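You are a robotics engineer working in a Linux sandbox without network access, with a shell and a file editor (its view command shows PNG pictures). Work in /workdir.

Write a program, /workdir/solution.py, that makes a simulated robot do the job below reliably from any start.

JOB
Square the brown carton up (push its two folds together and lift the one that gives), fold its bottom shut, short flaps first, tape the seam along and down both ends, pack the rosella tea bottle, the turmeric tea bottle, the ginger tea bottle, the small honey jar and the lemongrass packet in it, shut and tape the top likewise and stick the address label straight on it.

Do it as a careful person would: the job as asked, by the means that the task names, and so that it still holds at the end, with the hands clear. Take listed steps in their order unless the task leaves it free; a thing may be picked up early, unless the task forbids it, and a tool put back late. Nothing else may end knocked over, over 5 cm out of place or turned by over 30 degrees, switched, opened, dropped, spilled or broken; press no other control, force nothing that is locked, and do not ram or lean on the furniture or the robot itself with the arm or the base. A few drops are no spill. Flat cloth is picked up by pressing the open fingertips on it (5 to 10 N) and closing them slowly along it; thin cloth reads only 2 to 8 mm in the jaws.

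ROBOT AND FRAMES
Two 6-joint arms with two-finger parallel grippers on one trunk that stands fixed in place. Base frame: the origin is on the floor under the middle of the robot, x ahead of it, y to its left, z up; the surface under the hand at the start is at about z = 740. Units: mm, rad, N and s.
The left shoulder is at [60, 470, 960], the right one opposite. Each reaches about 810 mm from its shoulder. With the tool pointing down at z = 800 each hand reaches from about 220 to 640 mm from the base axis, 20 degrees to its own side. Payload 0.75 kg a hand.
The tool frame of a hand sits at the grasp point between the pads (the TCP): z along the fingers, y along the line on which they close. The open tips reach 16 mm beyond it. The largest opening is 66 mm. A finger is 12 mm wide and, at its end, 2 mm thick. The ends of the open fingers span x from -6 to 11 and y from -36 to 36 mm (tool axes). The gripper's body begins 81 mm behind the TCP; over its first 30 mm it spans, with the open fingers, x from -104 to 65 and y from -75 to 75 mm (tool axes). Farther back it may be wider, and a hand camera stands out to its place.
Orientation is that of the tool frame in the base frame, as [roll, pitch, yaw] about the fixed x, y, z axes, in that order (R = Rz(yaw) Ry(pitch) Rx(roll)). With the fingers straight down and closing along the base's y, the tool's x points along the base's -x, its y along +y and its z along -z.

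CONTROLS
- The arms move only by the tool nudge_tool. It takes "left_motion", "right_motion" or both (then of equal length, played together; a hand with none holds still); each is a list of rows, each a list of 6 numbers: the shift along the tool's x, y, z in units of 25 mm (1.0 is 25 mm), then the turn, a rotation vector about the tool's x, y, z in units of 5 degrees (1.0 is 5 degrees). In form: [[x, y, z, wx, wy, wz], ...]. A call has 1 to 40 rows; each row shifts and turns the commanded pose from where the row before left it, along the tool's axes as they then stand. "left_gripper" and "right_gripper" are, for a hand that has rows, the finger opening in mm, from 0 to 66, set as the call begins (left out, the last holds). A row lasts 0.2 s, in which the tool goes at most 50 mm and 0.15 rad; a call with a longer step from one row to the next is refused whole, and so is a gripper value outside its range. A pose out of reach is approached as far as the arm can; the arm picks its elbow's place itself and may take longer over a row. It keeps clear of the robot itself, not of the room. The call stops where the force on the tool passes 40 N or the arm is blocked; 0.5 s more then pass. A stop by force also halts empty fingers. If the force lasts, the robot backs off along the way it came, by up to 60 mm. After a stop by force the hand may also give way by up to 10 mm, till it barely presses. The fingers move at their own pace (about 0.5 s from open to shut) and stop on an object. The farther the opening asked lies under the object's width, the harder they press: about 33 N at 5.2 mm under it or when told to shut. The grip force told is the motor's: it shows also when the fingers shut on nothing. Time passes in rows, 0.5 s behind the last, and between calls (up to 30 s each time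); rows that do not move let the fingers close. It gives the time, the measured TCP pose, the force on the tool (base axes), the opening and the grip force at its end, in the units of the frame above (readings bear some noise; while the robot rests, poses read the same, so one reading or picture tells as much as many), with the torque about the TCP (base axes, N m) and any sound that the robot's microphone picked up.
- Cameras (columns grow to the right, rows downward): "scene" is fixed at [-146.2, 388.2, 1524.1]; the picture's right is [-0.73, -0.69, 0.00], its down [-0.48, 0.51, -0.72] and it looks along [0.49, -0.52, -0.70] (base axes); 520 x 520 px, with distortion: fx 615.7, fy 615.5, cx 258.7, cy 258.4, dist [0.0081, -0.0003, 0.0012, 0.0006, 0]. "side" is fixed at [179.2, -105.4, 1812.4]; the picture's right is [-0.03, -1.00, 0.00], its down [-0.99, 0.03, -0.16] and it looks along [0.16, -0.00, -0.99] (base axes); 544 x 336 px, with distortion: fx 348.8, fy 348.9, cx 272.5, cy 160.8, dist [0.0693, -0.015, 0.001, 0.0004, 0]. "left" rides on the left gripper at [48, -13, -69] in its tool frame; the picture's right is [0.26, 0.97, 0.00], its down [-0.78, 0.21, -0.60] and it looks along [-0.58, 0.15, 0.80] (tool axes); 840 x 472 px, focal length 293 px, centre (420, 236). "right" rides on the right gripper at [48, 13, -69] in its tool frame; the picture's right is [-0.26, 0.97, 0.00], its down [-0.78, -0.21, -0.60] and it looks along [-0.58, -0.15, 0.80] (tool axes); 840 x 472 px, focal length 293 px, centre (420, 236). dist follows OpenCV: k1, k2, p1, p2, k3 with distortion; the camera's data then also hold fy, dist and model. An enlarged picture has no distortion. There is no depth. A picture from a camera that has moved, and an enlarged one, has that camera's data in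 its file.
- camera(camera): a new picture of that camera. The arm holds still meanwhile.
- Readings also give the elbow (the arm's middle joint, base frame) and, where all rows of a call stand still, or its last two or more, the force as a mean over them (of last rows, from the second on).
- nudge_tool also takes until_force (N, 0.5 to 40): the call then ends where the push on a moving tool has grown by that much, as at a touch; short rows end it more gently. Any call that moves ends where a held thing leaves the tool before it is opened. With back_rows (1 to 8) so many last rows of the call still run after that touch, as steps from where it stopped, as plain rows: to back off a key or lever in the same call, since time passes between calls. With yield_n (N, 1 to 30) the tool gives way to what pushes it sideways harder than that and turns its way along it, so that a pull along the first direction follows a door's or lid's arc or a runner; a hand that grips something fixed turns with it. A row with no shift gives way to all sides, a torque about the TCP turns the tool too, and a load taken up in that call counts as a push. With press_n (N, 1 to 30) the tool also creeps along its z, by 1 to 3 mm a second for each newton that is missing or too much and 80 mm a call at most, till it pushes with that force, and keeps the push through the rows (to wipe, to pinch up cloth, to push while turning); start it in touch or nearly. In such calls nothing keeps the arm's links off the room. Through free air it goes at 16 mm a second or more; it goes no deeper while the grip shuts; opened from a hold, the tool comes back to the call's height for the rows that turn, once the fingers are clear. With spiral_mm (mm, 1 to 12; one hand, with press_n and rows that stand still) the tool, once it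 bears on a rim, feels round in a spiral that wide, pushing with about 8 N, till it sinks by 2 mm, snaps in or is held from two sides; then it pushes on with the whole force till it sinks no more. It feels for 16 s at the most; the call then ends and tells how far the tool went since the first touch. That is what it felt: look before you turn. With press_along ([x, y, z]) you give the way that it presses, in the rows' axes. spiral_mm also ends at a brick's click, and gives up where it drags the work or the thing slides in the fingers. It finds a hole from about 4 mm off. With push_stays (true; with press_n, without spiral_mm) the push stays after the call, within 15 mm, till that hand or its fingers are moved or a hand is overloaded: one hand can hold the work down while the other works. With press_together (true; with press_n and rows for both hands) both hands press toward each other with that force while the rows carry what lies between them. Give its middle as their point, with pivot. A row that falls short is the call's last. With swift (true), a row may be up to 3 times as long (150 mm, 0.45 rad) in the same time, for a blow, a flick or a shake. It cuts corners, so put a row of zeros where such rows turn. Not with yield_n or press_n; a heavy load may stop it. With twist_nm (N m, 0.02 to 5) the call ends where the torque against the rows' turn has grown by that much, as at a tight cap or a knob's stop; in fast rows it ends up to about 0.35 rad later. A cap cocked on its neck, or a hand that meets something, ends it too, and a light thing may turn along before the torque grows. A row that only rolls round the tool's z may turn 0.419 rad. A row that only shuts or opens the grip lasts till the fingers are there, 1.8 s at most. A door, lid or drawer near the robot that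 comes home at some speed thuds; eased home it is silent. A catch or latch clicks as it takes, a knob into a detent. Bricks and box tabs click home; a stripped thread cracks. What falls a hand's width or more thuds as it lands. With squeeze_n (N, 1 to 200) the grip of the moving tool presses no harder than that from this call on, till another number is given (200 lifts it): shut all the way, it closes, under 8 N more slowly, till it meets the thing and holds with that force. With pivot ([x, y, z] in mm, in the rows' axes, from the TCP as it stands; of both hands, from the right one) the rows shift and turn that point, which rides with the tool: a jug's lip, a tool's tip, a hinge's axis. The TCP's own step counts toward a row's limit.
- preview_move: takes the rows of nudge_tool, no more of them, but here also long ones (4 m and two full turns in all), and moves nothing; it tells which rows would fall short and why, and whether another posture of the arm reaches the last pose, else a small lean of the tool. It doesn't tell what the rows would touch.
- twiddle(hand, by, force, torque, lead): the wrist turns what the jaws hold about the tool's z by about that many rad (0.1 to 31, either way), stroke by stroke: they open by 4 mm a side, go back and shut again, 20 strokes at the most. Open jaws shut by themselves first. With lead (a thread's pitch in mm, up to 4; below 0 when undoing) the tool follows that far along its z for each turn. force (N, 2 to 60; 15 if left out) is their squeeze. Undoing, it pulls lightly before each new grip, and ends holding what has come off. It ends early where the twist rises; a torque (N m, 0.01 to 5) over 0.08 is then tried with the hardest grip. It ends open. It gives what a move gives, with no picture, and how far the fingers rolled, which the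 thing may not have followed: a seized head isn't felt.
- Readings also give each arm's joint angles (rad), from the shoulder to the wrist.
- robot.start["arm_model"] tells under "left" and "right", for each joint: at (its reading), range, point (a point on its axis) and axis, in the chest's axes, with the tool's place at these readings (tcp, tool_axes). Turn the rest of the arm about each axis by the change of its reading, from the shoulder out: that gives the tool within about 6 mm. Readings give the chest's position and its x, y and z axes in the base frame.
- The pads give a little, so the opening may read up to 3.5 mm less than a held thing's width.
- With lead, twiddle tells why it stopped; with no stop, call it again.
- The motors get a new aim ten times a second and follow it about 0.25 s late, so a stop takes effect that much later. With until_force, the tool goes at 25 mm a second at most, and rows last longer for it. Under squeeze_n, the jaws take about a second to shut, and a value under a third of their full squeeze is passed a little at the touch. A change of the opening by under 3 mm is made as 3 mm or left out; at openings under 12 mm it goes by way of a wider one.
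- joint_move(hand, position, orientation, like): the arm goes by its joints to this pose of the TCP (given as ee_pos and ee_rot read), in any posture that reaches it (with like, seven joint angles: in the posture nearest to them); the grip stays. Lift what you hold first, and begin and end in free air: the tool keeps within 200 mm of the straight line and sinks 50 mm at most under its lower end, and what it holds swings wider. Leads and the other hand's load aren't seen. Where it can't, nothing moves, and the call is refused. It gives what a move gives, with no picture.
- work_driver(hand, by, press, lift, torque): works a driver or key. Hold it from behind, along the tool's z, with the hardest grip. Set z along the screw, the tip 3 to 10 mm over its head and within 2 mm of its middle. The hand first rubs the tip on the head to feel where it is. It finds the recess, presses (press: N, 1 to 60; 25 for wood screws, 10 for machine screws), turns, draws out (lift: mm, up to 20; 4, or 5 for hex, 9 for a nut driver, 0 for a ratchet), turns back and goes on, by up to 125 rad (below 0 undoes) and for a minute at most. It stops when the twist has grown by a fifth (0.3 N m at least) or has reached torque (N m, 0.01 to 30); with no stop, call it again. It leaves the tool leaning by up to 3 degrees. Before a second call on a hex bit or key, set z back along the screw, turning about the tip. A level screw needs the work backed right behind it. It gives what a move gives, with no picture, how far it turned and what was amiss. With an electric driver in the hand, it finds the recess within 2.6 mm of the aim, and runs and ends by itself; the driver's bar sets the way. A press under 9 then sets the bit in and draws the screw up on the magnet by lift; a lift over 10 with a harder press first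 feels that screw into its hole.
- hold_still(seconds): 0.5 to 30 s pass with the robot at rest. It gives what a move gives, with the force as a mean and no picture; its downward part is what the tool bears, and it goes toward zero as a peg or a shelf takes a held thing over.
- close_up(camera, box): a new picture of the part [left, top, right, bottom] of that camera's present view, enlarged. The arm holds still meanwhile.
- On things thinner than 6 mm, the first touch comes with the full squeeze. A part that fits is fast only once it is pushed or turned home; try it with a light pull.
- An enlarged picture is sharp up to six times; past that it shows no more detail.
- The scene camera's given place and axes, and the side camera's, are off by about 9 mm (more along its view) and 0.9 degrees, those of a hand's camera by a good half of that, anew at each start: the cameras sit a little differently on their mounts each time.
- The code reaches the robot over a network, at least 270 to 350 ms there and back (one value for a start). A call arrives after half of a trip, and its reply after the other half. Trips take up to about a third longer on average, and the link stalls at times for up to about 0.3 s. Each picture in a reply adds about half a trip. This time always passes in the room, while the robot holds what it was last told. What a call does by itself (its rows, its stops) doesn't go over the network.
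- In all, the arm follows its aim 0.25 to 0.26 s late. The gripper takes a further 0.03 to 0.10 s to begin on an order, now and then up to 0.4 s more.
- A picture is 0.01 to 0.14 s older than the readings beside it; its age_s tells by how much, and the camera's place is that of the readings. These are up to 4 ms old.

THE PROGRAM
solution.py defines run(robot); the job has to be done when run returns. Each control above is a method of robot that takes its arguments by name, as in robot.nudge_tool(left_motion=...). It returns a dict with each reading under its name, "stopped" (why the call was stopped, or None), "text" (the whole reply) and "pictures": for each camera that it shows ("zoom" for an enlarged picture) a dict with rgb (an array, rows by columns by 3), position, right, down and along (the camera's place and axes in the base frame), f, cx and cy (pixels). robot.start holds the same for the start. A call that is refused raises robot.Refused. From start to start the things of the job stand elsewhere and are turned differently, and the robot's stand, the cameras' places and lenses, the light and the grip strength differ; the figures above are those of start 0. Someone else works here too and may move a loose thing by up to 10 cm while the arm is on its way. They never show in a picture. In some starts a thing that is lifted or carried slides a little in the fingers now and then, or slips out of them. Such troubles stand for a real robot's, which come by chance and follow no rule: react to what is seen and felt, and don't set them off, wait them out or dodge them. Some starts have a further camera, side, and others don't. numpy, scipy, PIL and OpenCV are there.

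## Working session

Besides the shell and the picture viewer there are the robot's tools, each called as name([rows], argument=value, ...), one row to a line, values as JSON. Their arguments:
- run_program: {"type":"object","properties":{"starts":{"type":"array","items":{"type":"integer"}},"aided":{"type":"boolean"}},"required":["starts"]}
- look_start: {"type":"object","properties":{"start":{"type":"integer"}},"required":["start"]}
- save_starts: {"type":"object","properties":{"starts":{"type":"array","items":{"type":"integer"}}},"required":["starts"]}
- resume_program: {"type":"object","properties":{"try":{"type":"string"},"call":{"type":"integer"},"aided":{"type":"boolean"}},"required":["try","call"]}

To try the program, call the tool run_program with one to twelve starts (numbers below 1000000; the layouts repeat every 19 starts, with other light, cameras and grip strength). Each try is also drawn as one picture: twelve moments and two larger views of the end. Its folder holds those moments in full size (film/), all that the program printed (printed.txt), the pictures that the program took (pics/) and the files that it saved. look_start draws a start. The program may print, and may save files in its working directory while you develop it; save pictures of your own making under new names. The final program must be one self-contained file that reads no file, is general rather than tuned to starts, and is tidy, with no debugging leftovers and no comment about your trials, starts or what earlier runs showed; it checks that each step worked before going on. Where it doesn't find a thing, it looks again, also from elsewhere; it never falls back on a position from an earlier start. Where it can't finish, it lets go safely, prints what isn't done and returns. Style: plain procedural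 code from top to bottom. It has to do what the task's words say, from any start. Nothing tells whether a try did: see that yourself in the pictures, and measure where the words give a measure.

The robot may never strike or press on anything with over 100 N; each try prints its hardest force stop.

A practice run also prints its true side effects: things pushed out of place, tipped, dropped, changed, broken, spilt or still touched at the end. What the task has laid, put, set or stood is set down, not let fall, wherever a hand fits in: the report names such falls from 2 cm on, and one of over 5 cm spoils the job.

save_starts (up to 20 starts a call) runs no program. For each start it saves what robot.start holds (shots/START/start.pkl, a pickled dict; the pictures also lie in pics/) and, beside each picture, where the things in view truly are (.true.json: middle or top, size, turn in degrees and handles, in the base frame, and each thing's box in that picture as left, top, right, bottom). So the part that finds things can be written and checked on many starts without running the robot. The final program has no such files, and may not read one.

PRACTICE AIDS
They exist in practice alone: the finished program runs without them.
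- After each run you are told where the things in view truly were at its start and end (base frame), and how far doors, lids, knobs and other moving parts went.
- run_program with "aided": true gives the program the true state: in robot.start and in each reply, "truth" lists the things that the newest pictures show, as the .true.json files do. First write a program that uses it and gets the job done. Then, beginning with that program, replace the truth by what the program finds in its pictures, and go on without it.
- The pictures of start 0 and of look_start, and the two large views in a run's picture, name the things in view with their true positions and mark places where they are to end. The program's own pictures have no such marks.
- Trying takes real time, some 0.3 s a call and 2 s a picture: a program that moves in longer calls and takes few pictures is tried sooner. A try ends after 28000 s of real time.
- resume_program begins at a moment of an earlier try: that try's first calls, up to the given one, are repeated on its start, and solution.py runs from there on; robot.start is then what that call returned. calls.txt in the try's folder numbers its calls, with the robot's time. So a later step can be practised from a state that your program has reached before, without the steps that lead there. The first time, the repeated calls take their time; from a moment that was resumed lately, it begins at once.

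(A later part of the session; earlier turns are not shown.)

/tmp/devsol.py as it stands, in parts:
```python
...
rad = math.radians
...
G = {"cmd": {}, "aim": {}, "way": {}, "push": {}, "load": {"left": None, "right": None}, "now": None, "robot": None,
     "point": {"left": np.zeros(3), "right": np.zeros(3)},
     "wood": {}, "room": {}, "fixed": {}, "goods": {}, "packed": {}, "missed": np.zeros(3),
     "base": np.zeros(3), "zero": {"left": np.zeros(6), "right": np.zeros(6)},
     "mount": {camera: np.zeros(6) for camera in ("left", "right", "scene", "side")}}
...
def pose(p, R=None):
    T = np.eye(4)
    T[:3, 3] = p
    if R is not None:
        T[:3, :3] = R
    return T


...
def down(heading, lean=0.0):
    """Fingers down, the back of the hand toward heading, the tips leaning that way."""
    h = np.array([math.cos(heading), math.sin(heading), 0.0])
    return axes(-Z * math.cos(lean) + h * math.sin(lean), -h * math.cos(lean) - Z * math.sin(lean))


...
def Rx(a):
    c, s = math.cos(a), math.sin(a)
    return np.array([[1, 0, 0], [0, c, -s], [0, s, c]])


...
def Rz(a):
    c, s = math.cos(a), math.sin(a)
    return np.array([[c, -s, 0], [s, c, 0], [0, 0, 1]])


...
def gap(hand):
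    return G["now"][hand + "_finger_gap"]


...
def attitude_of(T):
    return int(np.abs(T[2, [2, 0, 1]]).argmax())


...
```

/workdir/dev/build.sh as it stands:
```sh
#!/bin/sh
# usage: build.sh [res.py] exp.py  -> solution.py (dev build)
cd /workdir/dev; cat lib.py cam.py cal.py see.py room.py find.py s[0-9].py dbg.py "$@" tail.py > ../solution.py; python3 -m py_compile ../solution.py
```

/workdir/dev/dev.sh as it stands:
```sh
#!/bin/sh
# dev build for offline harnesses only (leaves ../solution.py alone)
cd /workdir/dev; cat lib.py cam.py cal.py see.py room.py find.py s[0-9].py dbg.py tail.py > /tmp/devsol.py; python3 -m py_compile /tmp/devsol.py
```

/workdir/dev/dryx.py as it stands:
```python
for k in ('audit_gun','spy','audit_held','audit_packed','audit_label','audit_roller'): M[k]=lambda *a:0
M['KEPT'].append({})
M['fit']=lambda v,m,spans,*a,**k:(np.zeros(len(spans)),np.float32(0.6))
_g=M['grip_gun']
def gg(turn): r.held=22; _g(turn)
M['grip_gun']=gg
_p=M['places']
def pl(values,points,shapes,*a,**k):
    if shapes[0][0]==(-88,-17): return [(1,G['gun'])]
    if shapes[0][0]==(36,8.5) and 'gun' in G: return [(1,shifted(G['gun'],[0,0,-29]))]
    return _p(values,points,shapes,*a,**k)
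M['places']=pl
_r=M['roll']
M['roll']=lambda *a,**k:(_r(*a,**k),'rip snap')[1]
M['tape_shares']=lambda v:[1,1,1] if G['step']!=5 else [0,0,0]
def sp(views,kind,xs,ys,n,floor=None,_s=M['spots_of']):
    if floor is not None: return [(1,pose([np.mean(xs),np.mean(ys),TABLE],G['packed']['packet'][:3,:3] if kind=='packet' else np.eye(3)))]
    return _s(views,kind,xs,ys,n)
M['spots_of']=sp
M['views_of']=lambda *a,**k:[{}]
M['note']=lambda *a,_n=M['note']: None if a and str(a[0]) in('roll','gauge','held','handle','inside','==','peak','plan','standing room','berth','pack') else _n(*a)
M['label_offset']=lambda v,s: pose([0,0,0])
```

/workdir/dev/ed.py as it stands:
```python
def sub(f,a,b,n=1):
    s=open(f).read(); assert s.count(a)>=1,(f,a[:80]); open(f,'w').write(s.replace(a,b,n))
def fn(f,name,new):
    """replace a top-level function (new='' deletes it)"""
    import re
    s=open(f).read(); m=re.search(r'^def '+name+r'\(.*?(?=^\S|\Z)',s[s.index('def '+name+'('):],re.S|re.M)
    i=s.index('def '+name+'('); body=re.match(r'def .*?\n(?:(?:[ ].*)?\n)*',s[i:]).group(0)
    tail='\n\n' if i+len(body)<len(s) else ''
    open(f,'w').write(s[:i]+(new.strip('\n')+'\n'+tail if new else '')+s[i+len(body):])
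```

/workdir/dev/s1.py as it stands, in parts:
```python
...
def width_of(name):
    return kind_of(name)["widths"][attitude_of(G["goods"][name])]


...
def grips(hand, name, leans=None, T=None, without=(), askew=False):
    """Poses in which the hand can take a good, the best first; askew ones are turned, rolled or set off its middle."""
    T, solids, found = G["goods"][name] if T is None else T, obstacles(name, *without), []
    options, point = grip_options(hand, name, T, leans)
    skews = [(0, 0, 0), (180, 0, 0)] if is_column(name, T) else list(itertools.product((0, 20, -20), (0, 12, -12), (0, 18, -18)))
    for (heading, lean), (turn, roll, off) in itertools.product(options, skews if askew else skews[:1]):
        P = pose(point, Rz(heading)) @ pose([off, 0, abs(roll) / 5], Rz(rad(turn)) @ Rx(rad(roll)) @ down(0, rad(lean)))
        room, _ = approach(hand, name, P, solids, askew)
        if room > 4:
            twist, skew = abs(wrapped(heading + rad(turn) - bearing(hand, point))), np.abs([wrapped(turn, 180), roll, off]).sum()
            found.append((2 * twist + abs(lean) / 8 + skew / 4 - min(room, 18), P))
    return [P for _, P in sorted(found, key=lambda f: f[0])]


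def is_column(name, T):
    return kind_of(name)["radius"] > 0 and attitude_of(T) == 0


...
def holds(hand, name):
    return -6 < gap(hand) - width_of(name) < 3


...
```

```bash
cd /workdir/dev; cat lib.py room.py; grep -n "GOODS\b\|widths" find.py | head; cat dry2.py | head -70
```

```text
import contextlib
import itertools
import math
import numpy as np
import cv2
from scipy.spatial.transform import Rotation as Rot

TABLE = 740.0
X, Y, Z = np.eye(3)
rad = math.radians
deg = math.degrees
G = {"cmd": {}, "aim": {}, "way": {}, "push": {}, "load": {"left": None, "right": None}, "now": None, "robot": None,
     "point": {"left": np.zeros(3), "right": np.zeros(3)},
     "wood": {}, "room": {}, "fixed": {}, "goods": {}, "packed": {}, "missed": np.zeros(3),
     "base": np.zeros(3), "zero": {"left": np.zeros(6), "right": np.zeros(6)},
     "mount": {camera: np.zeros(6) for camera in ("left", "right", "scene", "side")}}
SHOULDER = {"left": np.array([60.0, 470.0, 960.0]), "right": np.array([60.0, -470.0, 960.0])}


class Trouble(Exception):
    """Something did not go as it should."""


def report(why):
    print(f"Looking again, because {why}.")


def unit(v):
    v = np.asarray(v, float)
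    return v / np.linalg.norm(v)


def rotv(axis, angle):
    return Rot.from_rotvec(unit(axis) * angle).as_matrix()


def pose(p, R=None):
    T = np.eye(4)
    T[:3, 3] = p
    if R is not None:
        T[:3, :3] = R
    return T


def at(T, p):
    return np.asarray(p, float) @ T[:3, :3].T + T[:3, 3]


def raised(T, height):
    return shifted(T, Z * height)


def inv(T):
    return pose(-T[:3, :3].T @ T[:3, 3], T[:3, :3].T)


def shifted(T, d):
    return pose(T[:3, 3] + np.asarray(d, float), T[:3, :3])


def axes(z, x):
    """Tool axes with the fingers along z and the camera's side toward x."""
    z = unit(z)
    x = unit(np.asarray(x, float) - np.dot(x, z) * z)
    return np.column_stack([x, np.cross(z, x), z])


def down(heading, lean=0.0):
    """Fingers down, the back of the hand toward heading, the tips leaning that way."""
    h = np.array([math.cos(heading), math.sin(heading), 0.0])
    return axes(-Z * math.cos(lean) + h * math.sin(lean), -h * math.cos(lean) - Z * math.sin(lean))


def blend(A, B, t):
    w = Rot.from_matrix(A[:3, :3].T @ B[:3, :3]).as_rotvec()
    return pose(A[:3, 3] + t * (B[:3, 3] - A[:3, 3]), A[:3, :3] @ Rot.from_rotvec(w * t).as_matrix())


def turn_between(A, B):
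    return Rot.from_matrix(A[:3, :3].T @ B[:3, :3]).magnitude()


def Rx(a):
    c, s = math.cos(a), math.sin(a)
    return np.array([[1, 0, 0], [0, c, -s], [0, s, c]])


def Ry(a):
    c, s = math.cos(a), math.sin(a)
    return np.array([[c, 0, s], [0, 1, 0], [-s, 0, c]])


def Rz(a):
    c, s = math.cos(a), math.sin(a)
    return np.array([[c, -s, 0], [s, c, 0], [0, 0, 1]])


UPPER, FORE, HAND, BEND = 305.9, 300.0, 199.7, 0.1974
LIMITS = np.array([[-3.054, 3.054], [-1.815, 1.221], [0.2, 3.106], [-3.054, 3.054], [-1.832, 2.199], [-3.054, 3.054]])
STIFFNESS = np.array([67.0, 200.0, 240.0, 80.0, 140.0, 10.0])
TOOL = np.array([[0, 0, 1], [0, 1, 0], [-1, 0, 0]], float)


def fk(hand, q):
    """Tool pose, elbow and wrist for the six joint angles."""
    s = -1 if hand == "left" else 1
    R = Rz(s * q[0])
    elbow = SHOULDER[hand] + G["base"] + R @ Ry(q[1] + BEND) @ Z * UPPER
    R = R @ Ry(q[1] + q[2] - math.pi / 2)
    wrist = elbow + R @ X * FORE
    R = R @ Rx(s * q[3]) @ Ry(q[4]) @ Rx(s * q[5])
    return pose(wrist + R @ X * HAND, R @ TOOL), elbow, wrist


def ik(hand, T, flip=False):
    """Joint angles (elbow up) for a tool pose, or None where the wrist cannot get there."""
    s = -1 if hand == "left" else 1
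    w = T[:3, 3] - T[:3, 2] * HAND - SHOULDER[hand] - G["base"]
    d = np.linalg.norm(w)
    if not 60 < d < UPPER + FORE:
        return None
    heading = math.atan2(w[1], w[0])
    up = math.atan2(math.hypot(w[0], w[1]), w[2]) - math.acos((UPPER ** 2 + d * d - FORE ** 2) / (2 * UPPER * d))
    q1 = up - BEND
    q2 = math.pi - math.acos((UPPER ** 2 + FORE ** 2 - d * d) / (2 * UPPER * FORE)) + BEND
    M = (Rz(heading) @ Ry(q1 + q2 - math.pi / 2)).T @ T[:3, :3] @ TOOL.T
    k = -1 if flip else 1
    q4 = k * math.acos(np.clip(M[0, 0], -1, 1))
    q3 = math.atan2(k * M[1, 0], -k * M[2, 0])
    q5 = math.atan2(k * M[0, 1], k * M[0, 2])
    return np.array([s * heading, q1, q2, s * q3, q4, s * q5])


def within(q, margin):
    return (q > LIMITS[:, 0] + margin).all() and (q < LIMITS[:, 1] - margin).all()


def follow(hand, poses, q, margin=0.02):
    """The joints along a path from q on, or None if it leaves their range or makes the wrist jump."""
    out = []
    for T in poses:
        options = [a for a in (ik(hand, T), ik(hand, T, True)) if a is not None]
        if not options:
            return None
        new = min(options, key=lambda a: np.abs(a - q).sum())
        if np.abs(new - q).max() > 1.2 or not within(new - G["zero"][hand], margin):
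            G["why"] = (len(out), q.round(2).tolist(), new.round(2).tolist())  #D
            return None
        q = new
        out.append(q)
    return np.array(out)


def read_joints(hand):
    return np.delete(np.array(G["now"][hand + "_joint angles"]), 2)


def read_tool(hand):
    now = G["now"]
    return pose(now[hand + "_ee_pos"] + G["base"], Rot.from_euler("xyz", now[hand + "_ee_rot"]).as_matrix())


def joints(hand):
    return read_joints(hand) + G["zero"][hand]


def tool(hand):
    """Where the tool truly is: its reading, corrected by the joints' zeros."""
    return fk(hand, joints(hand))[0] @ inv(fk(hand, read_joints(hand))[0]) @ read_tool(hand)


def gap(hand):
    return G["now"][hand + "_finger_gap"]


def call(name, **args):
    try:
        reply = getattr(G["robot"], name)(**args)
    except G["robot"].Refused as why:
        raise Trouble(f"a call was refused ({why})")
    if "left_ee_pos" in reply:
        G["now"] = reply
    G["last"] = reply
    return reply


def jacobian(hand, q, point=(0, 0, 0)):
    """How a point that rides with the tool shifts (mm) and turns for each joint's turn."""
    T = fk(hand, q)[0]
    moved = [fk(hand, q + 1e-5 * e)[0] for e in np.eye(6)]
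    return np.array([np.r_[at(M, point) - at(T, point), Rot.from_matrix(M[:3, :3] @ T[:3, :3].T).as_rotvec()] for M in moved]).T / 1e-5


def lag(hand, q, way):
    """How far the joints rest off their command, by sag and friction, after turning that way (-1 to 1)."""
    T, elbow, wrist = fk(hand, q)
    turn = q[0] * (-1 if hand == "left" else 1)
    e, w, t = ((p - SHOULDER[hand]) @ [math.cos(turn), math.sin(turn), 0] for p in (elbow, wrist, T[:3, 3]))
    upper, fore = (0.5 * e + w + 0.3 * t) / 1.8, (w + 0.4 * t) / 1.4 - e
    sag = np.array([0, 52e-6 * upper, 24e-6 * fore, 0, 0, 0])
    friction = np.array([0.0025, 38e-6 * abs(upper), 24e-6 * abs(fore), 0.002, 0.0035, 0.001])
    return sag - friction * way


def give(hand, q, push):
    """The joints' lead that makes the tool push with that force (N), its load's weight borne."""
    torque = jacobian(hand, q, G["point"][hand])[:3].T @ push if np.any(push) else np.zeros(6)
    if G["load"][hand]:
        weight, point = G["load"][hand]
        torque += jacobian(hand, q, point)[2] * weight
    return torque / 1000 / STIFFNESS


def count(a, b, step, turn):
    return max(1, math.ceil(np.linalg.norm(b[:3, 3] - a[:3, 3]) / step), math.ceil(turn_between(a, b) / turn))


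def rows(start, poses):
    out = []
    for T in poses:
        D = inv(start) @ T
        out.append([float(v) for v in np.r_[D[:3, 3] / 25, Rot.from_matrix(D[:3, :3]).as_rotvec() / rad(5)]])
        start = T
    return out


def per_hand(value, hand, default=None):
    return value.get(hand, default) if isinstance(value, dict) else default if value is None else value


def move(left=None, right=None, step=25.0, turn=0.11, grip=None, push=None, rest=0, **options):
    """Straight moves through the given poses; two hands' lists are played side by side.

    The commands lead the poses by the joints' sag and friction and by what the push at the end takes."""
    goals = {h: g if isinstance(g, list) else [g] for h, g in (("left", left), ("right", right)) if g is not None}
    poses = {h: [G["aim"][h]] for h in goals}
    for i in range(max(len(g) for g in goals.values())):
        ends = {h: (poses[h][-1], g[min(i, len(g) - 1)]) for h, g in goals.items()}
        n = max(count(a, b, step, turn) for a, b in ends.values())
        for h, (a, b) in ends.items():
            poses[h] += [blend(a, b, (k + 1) / n) for k in range(n)]
    plan = {}
    for h in goals:
        qs = follow(h, poses[h] + [poses[h][-1]] * rest, joints(h))
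        if qs is None:
            raise Trouble(f"the {h} hand cannot reach {np.round(poses[h][-1][:3, 3])}")
        way, before, after = G["way"][h], G["push"][h], np.array(per_hand(push, h, np.zeros(3)), float)
        plan[h] = []
        for k in range(1, len(qs)):
            way = np.clip(way + (qs[k] - qs[k - 1]) / 0.001, -1, 1)
            now = before + (after - before) * min(1, k / min(3, len(qs) - 1))
            q = qs[k] - lag(h, qs[k], way) + give(h, qs[k], now) - G["zero"][h]
            plan[h].append((fk(h, q)[0], fk(h, qs[k])[0], way, now))
    for k in reversed(range(len(plan[h]))):
        ends = {h: (plan[h][k - 1][0] if k else G["cmd"][h], plan[h][k][0]) for h in plan}
        if max(count(a, b, 48, 0.145) for a, b in ends.values()) > 1:
            for h, (a, b) in ends.items():
                plan[h].insert(k, (blend(a, b, 0.5), *plan[h][k][1:]))
    for i in range(0, len(plan[h]), 40):
        args = dict(options)
        for h in plan:
            args[h + "_motion"] = rows(G["cmd"][h], [p[0] for p in plan[h][i:i + 40]])
            if per_hand(grip, h) is not None:
                args[h + "_gripper"] = float(per_hand(grip, h))
        reply = call("nudge_tool", **args)
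        stopped = reply["stopped"] or next((k for k in reply if "out of reach" in k), None)
        if stopped:
            forget()
            raise Trouble(f"a move was stopped ({stopped})")
        for h in plan:
            G["cmd"][h], G["aim"][h], G["way"][h], G["push"][h] = plan[h][i:i + 40][-1]


def forget():
    """After a stop the commands are those under which the hands rest where they are."""
    for h in SHOULDER:
        q, still = joints(h), np.zeros(6)
        G["cmd"][h] = fk(h, q - lag(h, q, still) + give(h, q, np.zeros(3)) - G["zero"][h])[0]
        G["aim"][h], G["way"][h], G["push"][h] = tool(h), still, np.zeros(3)


def mv(hand, goal, **options):
    move(**{hand: goal}, **options)


def rel(hand, shift, **options):
    mv(hand, shifted(G["aim"][hand], shift), **options)


def between(hand, A, B, n=10):
    """Poses from A to B with the joints turning evenly."""
    a, b = ik(hand, A), ik(hand, B)
    return [A, B] if a is None or b is None else [fk(hand, q)[0] for q in np.linspace(a, b, n + 1)]


def settle(hand, T, mask=(1, 1, 1), tolerance=1.0):
    """Go to a pose and correct the aim by the readings; returns the aim's offset."""
    offset = np.zeros(3)
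    for _ in range(3):
        mv(hand, shifted(T, offset), step=6)
        miss = (T[:3, 3] - tool(hand)[:3, 3]) * mask
        if np.abs(miss).max() < tolerance:
            break
        offset += miss
    return offset


def swing(hand, goal):
    """Turn the joints to these angles; this also ties the arm's command to a known pose."""
    way = np.clip((goal - joints(hand)) / 0.005, -1, 1)
    q = goal - lag(hand, goal, way) + give(hand, goal, np.zeros(3)) - G["zero"][hand]
    T, C = fk(hand, goal)[0], fk(hand, q)[0]
    reply = call("joint_move", hand=hand, position=[float(v) for v in C[:3, 3] - G["base"]],
                 orientation=[float(v) for v in Rot.from_matrix(C[:3, :3]).as_euler("xyz")],
                 like=[float(v) for v in np.insert(q, 2, 0)])
    if reply["stopped"]:
        forget()
        raise Trouble(f"a move was stopped ({reply['stopped']})")
    G["cmd"][hand], G["aim"][hand], G["way"][hand], G["push"][hand] = C, T, way, np.zeros(3)


def begin(robot):
    G["robot"] = robot
    G["now"] = G["last"] = robot.start
    if "left_ee_pos" not in robot.start:
        call("hold_still", seconds=0.5)
    forget()


REST = {"left": pose([360, 430, 1000], down(rad(-80), rad(20))), "right": pose([360, -440, 1080], down(rad(80), rad(20)))}


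def solid(T, xs, ys, zs, radius=0):
    """A box in a frame, grown by a radius."""
    low, high = np.array([xs, ys, zs], float).T
    return inv(T @ pose((low + high) / 2)), (high - low) / 2, radius


def furnish(near, far, right):
    """The table, the board behind it and the robot's own stand as obstacles."""
    world, wide = np.eye(4), (-2000, 2000)
    G["room"]["table"] = [solid(world, (near, 2000), wide, (0, TABLE))]
    G["room"]["board"] = [solid(pose([far, 0, TABLE], Ry(rad(12))), (0, 300), (right, 120), (0, 420))]
    G["room"]["stand"] = [solid(world, (-500, 172), wide, (0, 834))] + [solid(pose(p), (0, 0), (0, 0), (-130, -20), 88) for p in SHOULDER.values()]


def hand_balls(hand, opening):
    """Balls (x, y, z, radius) in the tool's axes that cover a hand and its wrist."""
    balls = [(51, -13 if hand == "left" else 13, -82, 18), (30, 0, -98, 14), (-58, 0, -118, 29), (-88, 0, -118, 29),
             (0, 0, -130, 42), (0, 0, -165, 42), (0, 0, -200, 47)]
    balls += [(x, y, -88, 15) for x in (-12, 12) for y in np.linspace(-62, 62, 7)]
    for z in (13, 5, -6, -20, -38, -60):
        r = 0.2 * (16 - z) + 1.5
        wide = 6 + 0.34 * (16 - z) - r
        balls += [(x, side * (opening / 2 + r - 1), z, r) for side in (-1, 1) for x in (-wide, wide)]
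    return np.array(balls, float)


def carried(T, balls):
    return np.c_[at(T, balls[:, :3]), balls[:, 3]]


def arm_balls(hand, q, opening):
    T, elbow, wrist = fk(hand, q)
    forearm = np.c_[np.linspace(wrist, elbow, 7)[1:], np.full(6, 42)]
    return np.vstack([carried(T, hand_balls(hand, opening)), forearm])


def distance(balls, solids):
    """The least gap between balls and solids."""
    if not solids:
        return 1000.0
    frames, halves, radii = (np.array(column) for column in zip(*solids))
    d = np.abs(balls[:, :3] @ frames[:, :3, :3].transpose(0, 2, 1) + frames[:, None, :3, 3]) - halves[:, None]
    return float((np.linalg.norm(np.maximum(d, 0), axis=2) + np.minimum(d.max(2), 0) - radii[:, None] - balls[:, 3]).min())


def obstacles(*without):
    return [s for name, solids in G["room"].items() if not name.startswith(without) for s in solids]


def posture(hand, T, flip=False):
    """Joint angles for a pose that lies well within the arm's reach, else None."""
    q = ik(hand, T, flip)
    if q is None or np.linalg.norm(at(T, [0, 0, -HAND]) - SHOULDER[hand]) > 599 or abs(q[4]) < 0.15:
        return None
    return q if within(q - G["zero"][hand], 0.06) else None


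def room_for(hand, poses, opening, solids, load=None):
    """The least gap that the arm and its load keep at these poses; -1000 if one is out of reach."""
    postures = [posture(hand, T) for T in poses]
    if any(q is None for q in postures) or (len(poses) > 1 and np.abs(np.diff(postures, axis=0)).max() > 2.5):
        return -1000.0
    balls = [arm_balls(hand, q, opening) for q in postures] + ([] if load is None else [carried(T, load) for T in poses])
    return distance(np.vstack(balls), solids)


def route(hand, start, goal):
    """Joint angles at which to stop on a free way to the goal."""
    other = "left" if hand == "right" else "right"
    solids, others = obstacles(), arm_balls(other, joints(other), gap(other))

    def room(q):
        balls = arm_balls(hand, q, gap(hand))
        apart = np.linalg.norm(balls[:, None, :3] - others[:, :3], axis=2) - balls[:, 3:] - others[:, 3]
        return min(distance(balls, solids), apart.min() - 25)

    ends = [(fk(hand, q)[0][:3, 3], room(q)) for q in (start, goal)]

    def free(q):
        need = min(25, *(gap_ + 0.15 * np.linalg.norm(fk(hand, q)[0][:3, 3] - p) for p, gap_ in ends)) - 4
        return within(q - G["zero"][hand], 0.01) and room(q) > need

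    chance = np.random.default_rng(0)
    for spread in np.linspace(0, 0.7, 1500):
        vias = [start + (goal - start) * t + chance.normal(0, spread, 6) for t in (0.25, 0.75)] if spread else []
        legs = list(zip([start] + vias, vias + [goal]))
        if all(free(q) and q[2] > 0.45 for q in vias) and all(
                free(q) for a, b in legs for q in np.linspace(a, b, 3 + int(np.abs(b - a).max() / 0.05))[1:-1]):
            return [q for a, b in legs for q in np.linspace(a, b, 2 + int((np.abs(b - a) * [1, 1, 1, 0.8, 1, 0.3]).max() / 0.9))[1:]]
    raise Trouble(f"the {hand} hand finds no free way")


def set_grip(hand, opening, **options):
    return rel(hand, [0, 0, 0], grip=opening, rest=3, **options)


def go(hand, T, opening=None, flip=False):
    """Take an empty hand to a pose by a free way, its fingers set first."""
    if opening is not None and abs(gap(hand) - opening) > 2:
        set_grip(hand, opening, squeeze_n=200)
    goal = ik(hand, T, flip)
    if goal is None:
        raise Trouble(f"the {hand} hand cannot reach {np.round(T[:3, 3])}")
    for q in route(hand, joints(hand), goal):
        swing(hand, q)


def rest(*hands):
    for hand in hands or SHOULDER:
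        if np.abs(G["aim"][hand] - REST[hand]).max() > 0.01:
            go(hand, REST[hand], 66)


def withdraw(*hands):
    """Back the hands out along their fingers and upward, as far as they can."""
    for hand in hands:
        back = -G["aim"][hand][:3, 2]
        for shift in (40 * back + 30 * Z, 40 * back, 20 * back):
            if follow(hand, [shifted(G["aim"][hand], shift * t) for t in np.linspace(0, 1, 8)], joints(hand)) is not None:
                rel(hand, shift, step=10)
                break


def tip_at(point, R, end=(4, 0, 16)):
    """The pose with the fingers' ends at a point."""
    return pose(np.asarray(point, float) - R @ end, R)


def leant(T, axis=None):
    """A pose of the left hand, leant about its fingertips toward the shoulder as far as the arm needs to reach it."""
    tip = at(T, (2, 0, 15))
    toward = np.cross(SHOULDER["left"] - tip, T[:3, 2])
    for angle in range(20):
        P = tip_at(tip, rotv(toward if axis is None else axis * (axis @ toward), rad(angle)) @ T[:3, :3], (2, 0, 15))
        if np.linalg.norm(at(P, [0, 0, -HAND]) - SHOULDER["left"]) < 600:
            break
    return P


def bearing(hand, point):
    return math.atan2(point[1] - SHOULDER[hand][1], point[0] - SHOULDER[hand][0])
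4:GOODS = {
5:    "jar": {"colour": "gold", "half": (0, 0), "radius": 25, "height": 64, "widths": (49, 50), "depth": 6, "squeeze": 22,
7:    "packet": {"colour": "green", "half": (40, 22.5), "radius": 0, "height": 60, "widths": (45, 45, 60), "depth": 6, "squeeze": 7.5,
9:    "bottle": {"colour": "white", "half": (0, 0), "radius": 20, "height": 111, "widths": (30, 39), "depth": 4, "squeeze": 22,
116:    good = GOODS[kind]
125:    return GOODS[name.split()[0]]
149:    good, whole = GOODS[kind], whole or attitude_of(T) > 0
174:    good, xs, ys = GOODS[kind], (G["table"]["near"] - 20, 720), (-400, G["table"]["left"] + 20)
187:    good = GOODS[kind]
197:    for kind in GOODS:
#!/usr/bin/env python3
"""dry2.py layouts...: kinematic dry run of ../solution.py, finders replaced by the truth"""
import sys,pickle,os,time,numpy as np
sys.path.insert(0,'/workdir/dev')
from lay import things
os.makedirs('/tmp/dry'+sys.argv[1],exist_ok=True); os.chdir('/tmp/dry'+sys.argv[1])
NEAR={1:280,7:240,10:260,11:230,13:270}
def one(s):
    M={}; exec(compile(open(''+os.environ.get('SOL','/workdir/solution.py')+'').read(),'solution.py','exec'),M); globals().update({k:v for k,v in M.items() if k not in('things','os','time','sys')})
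    d=things(s); s0=pickle.load(open(f'/workdir/shots/{s}/start.pkl','rb'))
    class R:
        class Refused(Exception): pass
        def __init__(s):
            s.now={k:v for k,v in s0.items() if k!='pictures'}; s.start=dict(s.now)
            s.T={h:pose(s.now[h+'_ee_pos'],Rot.from_euler('xyz',s.now[h+'_ee_rot']).as_matrix()) for h in SHOULDER}
            s.q={h:np.delete(np.array(s.now[h+'_joint angles']),2) for h in SHOULDER}
        def reply(s,dt):
            r=s.now=dict(s.now,stopped=None); r['time_s']+=dt
            for h in SHOULDER:
                T=fk(h,s.q[h])[0]; r[h+'_ee_pos']=list(T[:3,3]); r[h+'_ee_rot']=list(Rot.from_matrix(T[:3,:3]).as_euler('xyz')); r[h+'_joint angles']=list(np.insert(s.q[h],2,0))
            return r
        def nudge_tool(s,**k):
            for h in SHOULDER:
                for row in k.get(h+'_motion',[]):
                    n=len(k[h+'_motion']); row=np.array(row)
                    if np.linalg.norm(row[:3])>2 or np.linalg.norm(row[3:])*rad(5)>0.15: note('DRY: row too long',row)
                    s.T[h]=s.T[h]@pose(row[:3]*25,Rot.from_rotvec(row[3:]*rad(5)).as_matrix())
                    q=follow(h,[s.T[h]],s.q[h],0)
                    if q is None: note('DRY: unreachable',h,s.T[h][:3,3].round())
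                    else: s.q[h]=q[0]
                if h+'_gripper' in k:
                    g=k[h+'_gripper']
                    if g==0 and k.get('squeeze_n',200) in (7.5,22,200) and 'held' in s.__dict__ and s.held: g=s.held; s.held=None
                    elif g==0 and s.now[h+'_finger_gap'] not in (66,) and k.get('squeeze_n') in (3,6,12,200): g=min(s.now[h+'_finger_gap'],3) if k['squeeze_n']!=3 else s.now[h+'_finger_gap']
                    s.now[h+'_finger_gap']=g
            return s.reply(1+0.2*n)
        def joint_move(s,hand,position,orientation,like):
            s.T[hand]=pose(position,Rot.from_euler('xyz',orientation).as_matrix()); s.q[hand]=np.delete(like,2); return s.reply(3)
        def hold_still(s,seconds): return s.reply(seconds)
    r=R()
    M['lag']=lambda *a:np.zeros(6); M['give']=lambda *a:np.zeros(6)
    def calibrate():
        near=NEAR.get(s,185); G['table']={'near':near,'left':420,'far':max(600,d['address label']['centre'][0]+110)}; furnish(near,G['table']['far'],{13:-660,11:-670,16:-535,18:-535,2:-540,9:-565,10:-570,14:-390,15:-380,17:-425,8:-425}.get(s,-490)); G['room']['unknown']=[]; rest(); return []
    M['calibrate']=calibrate; M['views_of']=lambda *a,**k:[]; M['picture']=lambda *a,**k:{}; M['close_view']=lambda *a,**k:{}; M['keep']=lambda *a:0
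    M['fit_frame']=M['audit_goods']=M['audit_carton']=M['cs']=M['st']=lambda *a,**k:0
    M['chart']=lambda views,c,p:np.zeros(p.shape[:2],np.float32); M['refined']=lambda v,T,*a,**k:(T,0.9)
    def fr(t,dy=0): return pose([*t['centre'][:2],TABLE],Rz(rad(t['yaw']+dy)))
    def places(values,points,shapes,yaws=(0,),number=1,allowed=1):
        c=shapes[0][0]
        if c==(0,-75): return [(1,G['flat'] if 'flat' in G else fr(d.get('brown carton',{'centre':[460 if s==1 else 420,-150 if s==1 else -250],'yaw':-90}),90))]
        if c==(36,8.5): return [(1,fr(d.get('blue tape gun',{'centre':[NEAR.get(s,185)+200,-490],'yaw':10})))]
        return [(1,fr(d['address label'],90))]
    M['places']=places
    def find_goods(views):
        for kind in GOODS:
            for n,t in zip([n for n,T in G['goods'].items() if n.startswith(kind) and T is None],[t for k,t in d.items() if k.endswith(kind)]): stand_good(n,fr(t))
        return G['goods']
    def last_look(hand,kind,T): r.held=GOODS[kind]['widths'][attitude_of(T)]; return T
    M['find_goods']=find_goods; M['last_look']=last_look
    def spots_of(*a): return []
    M['spots_of']=spots_of; M['fit_carton']=lambda *a:0.5
    if os.path.exists('/workdir/dev/dryx.py'): exec(open('/workdir/dev/dryx.py').read(),dict(globals(),M=M,r=r,d=d,s=s))
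    t=time.time(); M['run'](r); print('##',s,'cpu %.0f'%(time.time()-t)); print(''.join(l for l in open('log.txt') if not l.startswith(('flat ','gun ','label ','bottle [','jar [','packet [','last look'))).replace('  ',' '),end='')
for s in map(int,sys.argv[1:]): one(s)
```

```bash
cd /workdir/dev; cat e62.py; cat e61.py; sed -n 1,12p find.py; ls /workdir/runs | tail -8; ls /workdir | head -30
```

```text
def trial(name, lean, least, axial):
    global grips, approach
    _grips, _approach = grips, approach
    def grips(hand, n, leans=None, T=None, without=(), askew=False):
        if not askew: return _grips(hand, n, leans, T, without)
        T = G["goods"][n]; found = _grips(hand, n, (lean,), None, without, True)
        return [P for P in found if least[0] <= deg(turn_between(seated(n, T, P), T)) <= least[0] + 3 and np.linalg.norm((P[:3, 3] - middle_of(n, T))[:2]) >= least[1]]
    def approach(hand, n, P, solids, askew):
        if askew and axial: return room_for(hand, [shifted(P, -P[:3, 2] * d) for d in (0, 20, 45, 80)], opening_for(n), solids), -P[:3, 2]
        return _approach(hand, n, P, solids, askew)
    note("-----", name, lean, least)
    try:
        start = G["goods"][name][:3, 3]
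        plan = aside_plan(name, (60, 390), lambda p: 0.08 * abs(np.linalg.norm(p - start) - 60), (), True)
        transfer(name, plan) if plan else note("no plan")
    except Trouble as why:
        report(why); withdraw(*[hand for hand in SHOULDER if tool(hand)[2, 3] < 960])
    grips, approach = _grips, _approach
    want = G["goods"][name]; look_for_goods()
    t = _near(name.split()[0], middle_of(name, want), 12); note("   ends", t["centre"] - middle_of(name, want), "tilt", t.get("tilt"))
def pack():
    look_for_goods()
    trial("packet", 55, (22, 15), True); trial("jar", 55, (22, 15), True); trial("packet", 0, (22, 0), False); trial("jar", 0, (22, 0), False)
    trial("bottle 1", 55, (0, 0), True); trial("bottle 2", 70, (0, 0), True); trial("bottle 3", -40, (0, 0), False)
STEPS[6] = ("packing", pack)
_begin = begin
def begin(robot):
    _begin(robot); call("hold_still", seconds=0.5); forget()
    G["step"], G["until"] = 6, 6
    del G["room"]["flat"]
    place_carton(B=raised(G["work"], UPRIGHT), shear=2, flaps=[-33, -33, 0, 0], depth=UPRIGHT)
    look_at_carton(25, 25)


# Each kind: colour of its top, size, width in the jaws in each attitude, depth and force of the grip, outline.
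GOODS = {
    "jar": {"colour": "gold", "half": (0, 0), "radius": 25, "height": 64, "widths": (49, 50), "depth": 6, "squeeze": 22,
            "top": drum((0, 0), 23, (53, 63)), "body": [drum((0, 0), 25, (1, 46))]},
    "packet": {"colour": "green", "half": (40, 22.5), "radius": 0, "height": 60, "widths": (45, 45, 60), "depth": 6, "squeeze": 7.5,
               "top": block((-40, 40), (-22.5, 22.5), (0, 60)), "body": []},
    "bottle": {"colour": "white", "half": (0, 0), "radius": 20, "height": 111, "widths": (30, 39), "depth": 4, "squeeze": 22,
               "top": drum((0, 0), 15.2, (95, 110.5)), "body": [drum((0, 0), 19.5, (1, 78))]},
}
SLOTS = [block(xs, (-41.2, -36.8), (11.5,)) for xs in ((67, 139), (-139, -67))]
103_start121
103_start122
103_start123
104_start113
104_start115
105_start113
106_start115
107_start115
__pycache__
dev
pics
runs
shots
solution.py
start0
```

```bash
cd /workdir/runs/107_start115; ls; grep -n -A14 -- "----- bottle" log.txt | cut -c1-230 | head -60; grep -n -i "slip\|left the\|leaves" calls.txt | cut -c1-260 | head
```

```text
calls.txt
film
film.png
kept.pkl
log.txt
pics
printed.txt
rec.pkl
solution.py
46:----- bottle 1 55 (0, 0)
47-transfer left bottle 1 0 (372,209,-0) -> 0 (425,180,-0) lift 30 lean 55
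48-   looks 0.46 0.4
49-last look bottle 0.66 [-2.9  1.2] 0.0
50-took bottle 1 #221 t=1361 |l [371 210 846] e=[ 0  2 -1] F=[-3  3  2] g=28.3
51-trouble #222 t=1363 |l [371 210 876] e=[0 0 0] F=[0 0 1] g=0.0
52-   GOODS OFF small [375.  53. 765.] tilt 90 off 33
53-TROUBLE a move was stopped (stopped in row 4 (left hand): the held thing left the tool; the commanded pose is now the measured one)
54-   missing ['jar'] 4
55-   missing ['jar'] 5
56-   jar 1 0.88 0.55
57-   GOODS OFF small [375.  53. 765.] tilt 90 off 33
58-   ends [ 0.5  1.  -0.5] tilt 0
59:----- bottle 2 70 (0, 0)
60-transfer left bottle 2 0 (414,278,-0) -> 0 (410,345,-0) lift 30 lean 70
61-   looks 0.47 0.37
62-last look bottle 0.69 [0.  1.2] 0.0
63-took bottle 2 #250 t=1416 |l [414 278 845] e=[ 1 -1 -2] F=[ 2 -1  2] g=27.7
64-trouble #251 t=1418 |l [412 278 876] e=[0 0 0] F=[-3  0  1] g=0.0
65-   GOODS OFF ginger [407. 274. 795.] tilt 0 off 7 small [375.  53. 765.] tilt 90 off 33
66-TROUBLE a move was stopped (stopped in row 4 (left hand): the held thing left the tool; the commanded pose is now the measured one)
67-   missing ['jar'] 4
68-   missing ['jar'] 5
69-   jar 1 0.89 0.55
70-   GOODS OFF small [375.  53. 765.] tilt 90 off 32
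71-   ends [-6.3 -3.5 -0.5] tilt 0
72:----- bottle 3 -40 (0, 0)
73-transfer left bottle 3 0 (322,383,-0) -> 0 (380,375,-0) lift 30 lean 40
74-last look bottle 0.83 [-0.4  1. ] 0.0
75-took bottle 3 #277 t=1466 |l [323 384 846] e=[ 1  0 -1] F=[0 0 1] g=28.4
76-held bottle 3 [-0.5  0.3 -0.2] 0.66 
77-     held off: before [ 0.2 -0.2  0.2] after [ 0.2 -0.2  0.2] tilt 1 0.4 0.4
78-set -0 #287 t=1479 |l [381 375 846] e=[0 0 1] F=[ 3 -1  8] g=28.4
79-   GOODS OFF small [375.  53. 765.] tilt 90 off 32
80-   missing ['jar'] 4
81-   missing ['jar'] 5
82-   jar 1 0.88 0.54
83-   GOODS OFF small [375.  53. 765.] tilt 90 off 33
84-   ends [ 0.9 -0.4 -0.5] tilt 0
85-END 308 1519 MB 238
```

```bash
cd /workdir/dev; python3 - <<'E'
import sys; sys.path.insert(0,'/workdir/dev')
from ed import *
sub('s1.py','''        P = pose(point, Rz(heading)) @ pose([off, 0, abs(roll) / 5], Rz(rad(turn)) @ Rx(rad(roll)) @ down(0, rad(lean)))
''','''        height = min(0, 40 - abs(lean)) / 5 if is_column(name, T) else abs(roll) / 5
        P = pose(point, Rz(heading)) @ pose([off, 0, height], Rz(rad(turn)) @ Rx(rad(roll)) @ down(0, rad(lean)))
''')
sub('s1.py','''    return -6 < gap(hand) - width_of(name) < 3
''','''    return -6 < gap(hand) - width_of(name) < (5 if attitude_of(G["goods"][name]) else 3)
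''')
E
sed -e 's/^    trial("packet", 55.*$/    trial("jar", 55, (22, 15), True); trial("jar", 0, (22, 0), False)/' -e 's/trial("bottle 3", -40, (0, 0), False)/trial("bottle 3", 55, (0, 0), False); trial("bottle 1", 70, (0, 0), False)/' e62.py > e63.py; grep -n '  trial(' e63.py; ./build.sh res115.py e61.py e63.py
```

```text
23:    trial("jar", 55, (22, 15), True); trial("jar", 0, (22, 0), False)
24:    trial("bottle 1", 55, (0, 0), True); trial("bottle 2", 70, (0, 0), True); trial("bottle 3", 55, (0, 0), False); trial("bottle 1", 70, (0, 0), False)
```

resume_program(try="103_start115", call=556, aided=true)

```text
start 115: the program ran to its end; ended at 1471 s after 199 calls; force stops 0; side effects: order honey was dropped, not set down; small honey jar was let fall 9 cm into its place; picture: runs/108_start115/film.png
truly, at the start (base frame, mm): brown carton middle [514.0, -147.0, 742.0], turned -90.0 degrees; rosella tea bottle middle [373.0, 212.0, 795.0], turned 42.0 degrees; brown carton inside top [454.0, -147.0, 818.0], turned -90.0 degrees; turmeric tea bottle middle [348.0, 60.0, 795.0], turned -10.0 degrees; ginger tea bottle middle [414.0, 282.0, 795.0], turned 37.0 degrees; small honey jar middle [532.0, 16.0, 772.0], turned 161.0 degrees; lemongrass packet middle [429.0, 115.0, 770.0], turned 114.0 degrees; address label middle [578.0, 125.0, 815.0], turned -90.0 degrees; brown carton left bottom flap middle [414.0, -112.0, 748.0], turned to 0.0 degrees (shut 90.0, open 0.0); brown carton front bottom flap middle [410.0, -147.0, 742.0], turned to 0.0 degrees (shut 90.0, open 0.0); brown carton back bottom flap middle [411.0, -297.0, 751.0], turned to 0.0 degrees (shut 90.0, open 0.0); brown carton left wall middle [514.0, -111.0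, 748.0], turned to 2.0 degrees (shut 90.0, open 0.0); brown carton right bottom flap middle [416.0, -332.0, 744.0], turned to -0.0 degrees (shut 90.0, open 0.0); brown carton back wall middle [515.0, -296.0, 751.0], turned to 178.0 degrees (shut 90.0, open 0.0); brown carton right wall middle [516.0, -332.0, 744.0], turned to 2.0 degrees (shut 90.0, open 0.0); brown carton left top flap middle [614.0, -111.0, 748.0], turned to 0.0 degrees (shut 90.0, open 0.0)
truly, at the end (base frame, mm): brown carton middle [342.0, -231.0, 807.0], turned 158.0 degrees; rosella tea bottle middle [320.0, 179.0, 795.0], turned 41.0 degrees; brown carton inside top [371.0, -160.0, 748.0], turned 158.0 degrees; turmeric tea bottle middle [348.0, 328.0, 795.0], turned -10.0 degrees; ginger tea bottle middle [469.0, 304.0, 795.0], turned 37.0 degrees; small honey jar middle [371.0, 49.0, 765.0], turned -135.0 degrees; lemongrass packet middle [429.0, 115.0, 770.0], turned 114.0 degrees; address label middle [578.0, 125.0, 815.0], turned -90.0 degrees; brown carton front top flap middle [334.0, -251.0, 905.0], turned to -33.1 degrees (shut 90.0, open 0.0); brown carton left top flap middle [471.0, -201.0, 907.0], turned to 0.0 degrees (shut 90.0, open 0.0); blue tape gun middle [464.0, -521.0, 769.0], turned 11.0 degrees; brown carton left wall middle [471.0, -201.0, 807.0], turned to 87.4 degrees (shut 90.0, open 0.0); brown carton right top flap middle [264.0, -117.0, 907.0], turned to -0.0 degrees (shut 90.0, open 0.0); brown carton back top flap middle [402.0, -66.0, 904.0], turned to -36.1 degrees (shut 90.0, open 0.0); brown carton front bottom flap middle [356.0, -196.0, 742.0], turned to 90.2 degrees (shut 90.0, open 0.0); brown carton left bottom flap middle [435.0, -188.0, 746.0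], turned to 90.5 degrees (shut 90.0, open 0.0)
truly, parts that move: brown carton left bottom flap turns from 90 (shut) to 0 (open) degrees: 0 at the start, 0 to 90.5 on the way, 90.5 at the end; brown carton front bottom flap turns from 90 (shut) to 0 (open) degrees: 0 at the start, 0 to 90.2 on the way, 90.2 at the end; brown carton back bottom flap turns from 90 (shut) to 0 (open) degrees: 0 at the start, 0 to 90.4 on the way, 90.4 at the end; brown carton left wall turns from 90 (shut) to 0 (open) degrees: 2 at the start, 2 to 87.4 on the way, 87.4 at the end; brown carton right bottom flap turns from 90 (shut) to 0 (open) degrees: -0 at the start, -0 to 92.5 on the way, 92.5 at the end; brown carton back wall turns from 90 (shut) to 0 (open) degrees: 178 at the start, 92.6 to 178 on the way, 92.6 at the end; brown carton right wall turns from 90 (shut) to 0 (open) degrees: 2 at the start, 2 to 87.4 on the way, 87.4 at the end; brown carton left top flap turns from 90 (shut) to 0 (open) degrees: 0 at the start, 0 to 0 on the way, 0 at the end
The carton is packed, taped and labelled.
```

```bash
cd /workdir/runs/108_start115; grep -v "missing\|jar 1 0\|GOODS OFF" log.txt | cut -c1-200 | tail -60
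```

```text
carton 0.45 #91 (364,-159,68) shear 3 flaps [-33 -35   2   1] | off [ 51.2 148.    5.5] yaw -0.1 th 87 [-33.1, -36.1, 0.0, -0.0]
== 6 packing 91 1121
----- jar 55 (22, 15)
no plan
   ends [-0.8 -1.1  0. ] tilt 90
----- jar 0 (22, 0)
no plan
   ends [-0.8  0.1  0. ] tilt 90
----- bottle 1 55 (0, 0)
transfer left bottle 1 0 (372,209,-0) -> 0 (320,180,-0) lift 30 lean 55
   looks 0.5 0.47
last look bottle 0.66 [ 6.4 -2.4] 0.0
took bottle 1 #145 t=1227 |l [381 207 843] e=[ 1  2 -1] F=[-3  2  2] g=25.6
held bottle 1 [ 0.3 -5.5  1.3] 0.78 SLID
     held off: before [-5.7  3.1  0.6] after [-0.5  0.7 -0.7] tilt 1 0.3 0.7
set 1 #156 t=1242 |l [328 175 843] e=[ 0 -1  3] F=[-2  2  8] g=25.6
   ends [-1.3 -4.  -0.5] tilt 0
----- bottle 2 70 (0, 0)
transfer left bottle 2 0 (413,278,-0) -> 0 (470,300,-0) lift 30 lean 70
   looks 0.59 0
last look bottle 0.68 [0.6 0.7] 0.0
took bottle 2 #185 t=1298 |l [415 278 840] e=[ 1 -1 -1] F=[1 0 2] g=26.5
held bottle 2 [0.2 1.2 0. ] 0.63 
     held off: before [ 0.6 -0.8 -0.5] after [ 0.6 -0.8 -0.5] tilt 1 0.1 0.1
set 0 #195 t=1311 |l [470 299 840] e=[-1  0  2] F=[-10   1   7] g=26.5
   ends [-1.5  0.1 -0.5] tilt 0
----- bottle 3 55 (0, 0)
transfer left bottle 3 0 (322,383,-0) -> 0 (350,330,-0) lift 30 lean 55
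   looks 0.77 0.58
last look bottle 0.62 [2.4 2.6] 0.0
took bottle 3 #224 t=1367 |l [325 385 844] e=[0 0 0] F=[ 3 -4  0] g=26.7
held bottle 3 [-0.3 -2.1 -1.5] 0.73 
     held off: before [-3.1 -1.3  0.1] after [-3.1 -1.3  0.1] tilt 0 0.3 0.3
set 0 #235 t=1381 |l [351 327 844] e=[-1 -1  2] F=[-2  1  7] g=26.6
   ends [-2.4 -5.2 -0.5] tilt 0
----- bottle 1 70 (0, 0)
transfer left bottle 1 0 (319,176,-0) -> 0 (350,225,45) lift 30 lean 70
   looks 0.49 0.3
last look bottle 0.62 [6.7 0.4] 0.0
TROUBLE the bottle is not where it was
   ends [-0.6 -0.2 -0.5] tilt 0
END 281 1470 MB 240
```

```bash
cd /workdir/dev; ./dev.sh; (SOL=/tmp/devsol.py ./dry2.py 0 1 2 3 4 5 6 7 8 9 > /tmp/dryA.txt 2>&1 &  SOL=/tmp/devsol.py ./dry2.py 10 11 12 13 14 15 16 17 18 > /tmp/dryB.txt 2>&1; wait); cat /tmp/dryA.txt /tmp/dryB.txt > /tmp/dryNew.txt; grep -E "##|TROUB|FAIL|CRASH|DRY|Error" /tmp/dryNew.txt | head -40; diff <(grep -E "^transfer|^pack|^##" /tmp/dryOld.txt | sed 's/cpu.*//') <(grep -E "^transfer|^pack|^##" /tmp/dryNew.txt | sed 's/cpu.*//') | head -20
```

```text
## 0 cpu 23
## 1 cpu 23
## 2 cpu 25
## 3 cpu 27
## 4 cpu 27
## 5 cpu 29
## 6 cpu 27
## 7 cpu 30
## 8 cpu 28
## 9 cpu 25
## 10 cpu 25
## 11 cpu 24
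## 12 cpu 26
## 13 cpu 27
## 14 cpu 28
## 15 cpu 29
## 16 cpu 30
## 17 cpu 26
## 18 cpu 28
```

```bash
cd /workdir/dev; grep -cE "^transfer|^pack" /tmp/dryOld.txt /tmp/dryNew.txt; ./final.py; mkdir -p bak109; cp lib.py cam.py cal.py see.py room.py find.py s[1-6].py bak109/; cp ../solution.py bak109/solution_final.py; python3 -m py_compile ../solution.py && echo ok; grep -n "note(\|keep(\|audit\|spy(\|#D\|open(" ../solution.py | head
```

```text
/tmp/dryOld.txt:133
/tmp/dryNew.txt:133
unused: []
find_flat undefined set() unused {'x'}
pinned undefined set() unused {'x'}
hand_over_spots undefined set() unused {'found'}
2621 lines, longest 153
ok
958:def in_the_open(points):
969:    found = [T for _, T in spots_of(views, kind, xs, ys, 8) if in_the_open(T[:3, 3])][:number]
974:        for _, T in places(filled(views, points, carton_panels()), points, [((0, 0), size[:2] - r, r)], yaws, number, in_the_open(points)):
1532:    path = [] if fit_to_open(F, plan) else drag_path(F, F0)
1539:def fit_to_open(F, plan):
1672:            if not fit_to_open(G["flat"], plan):
```

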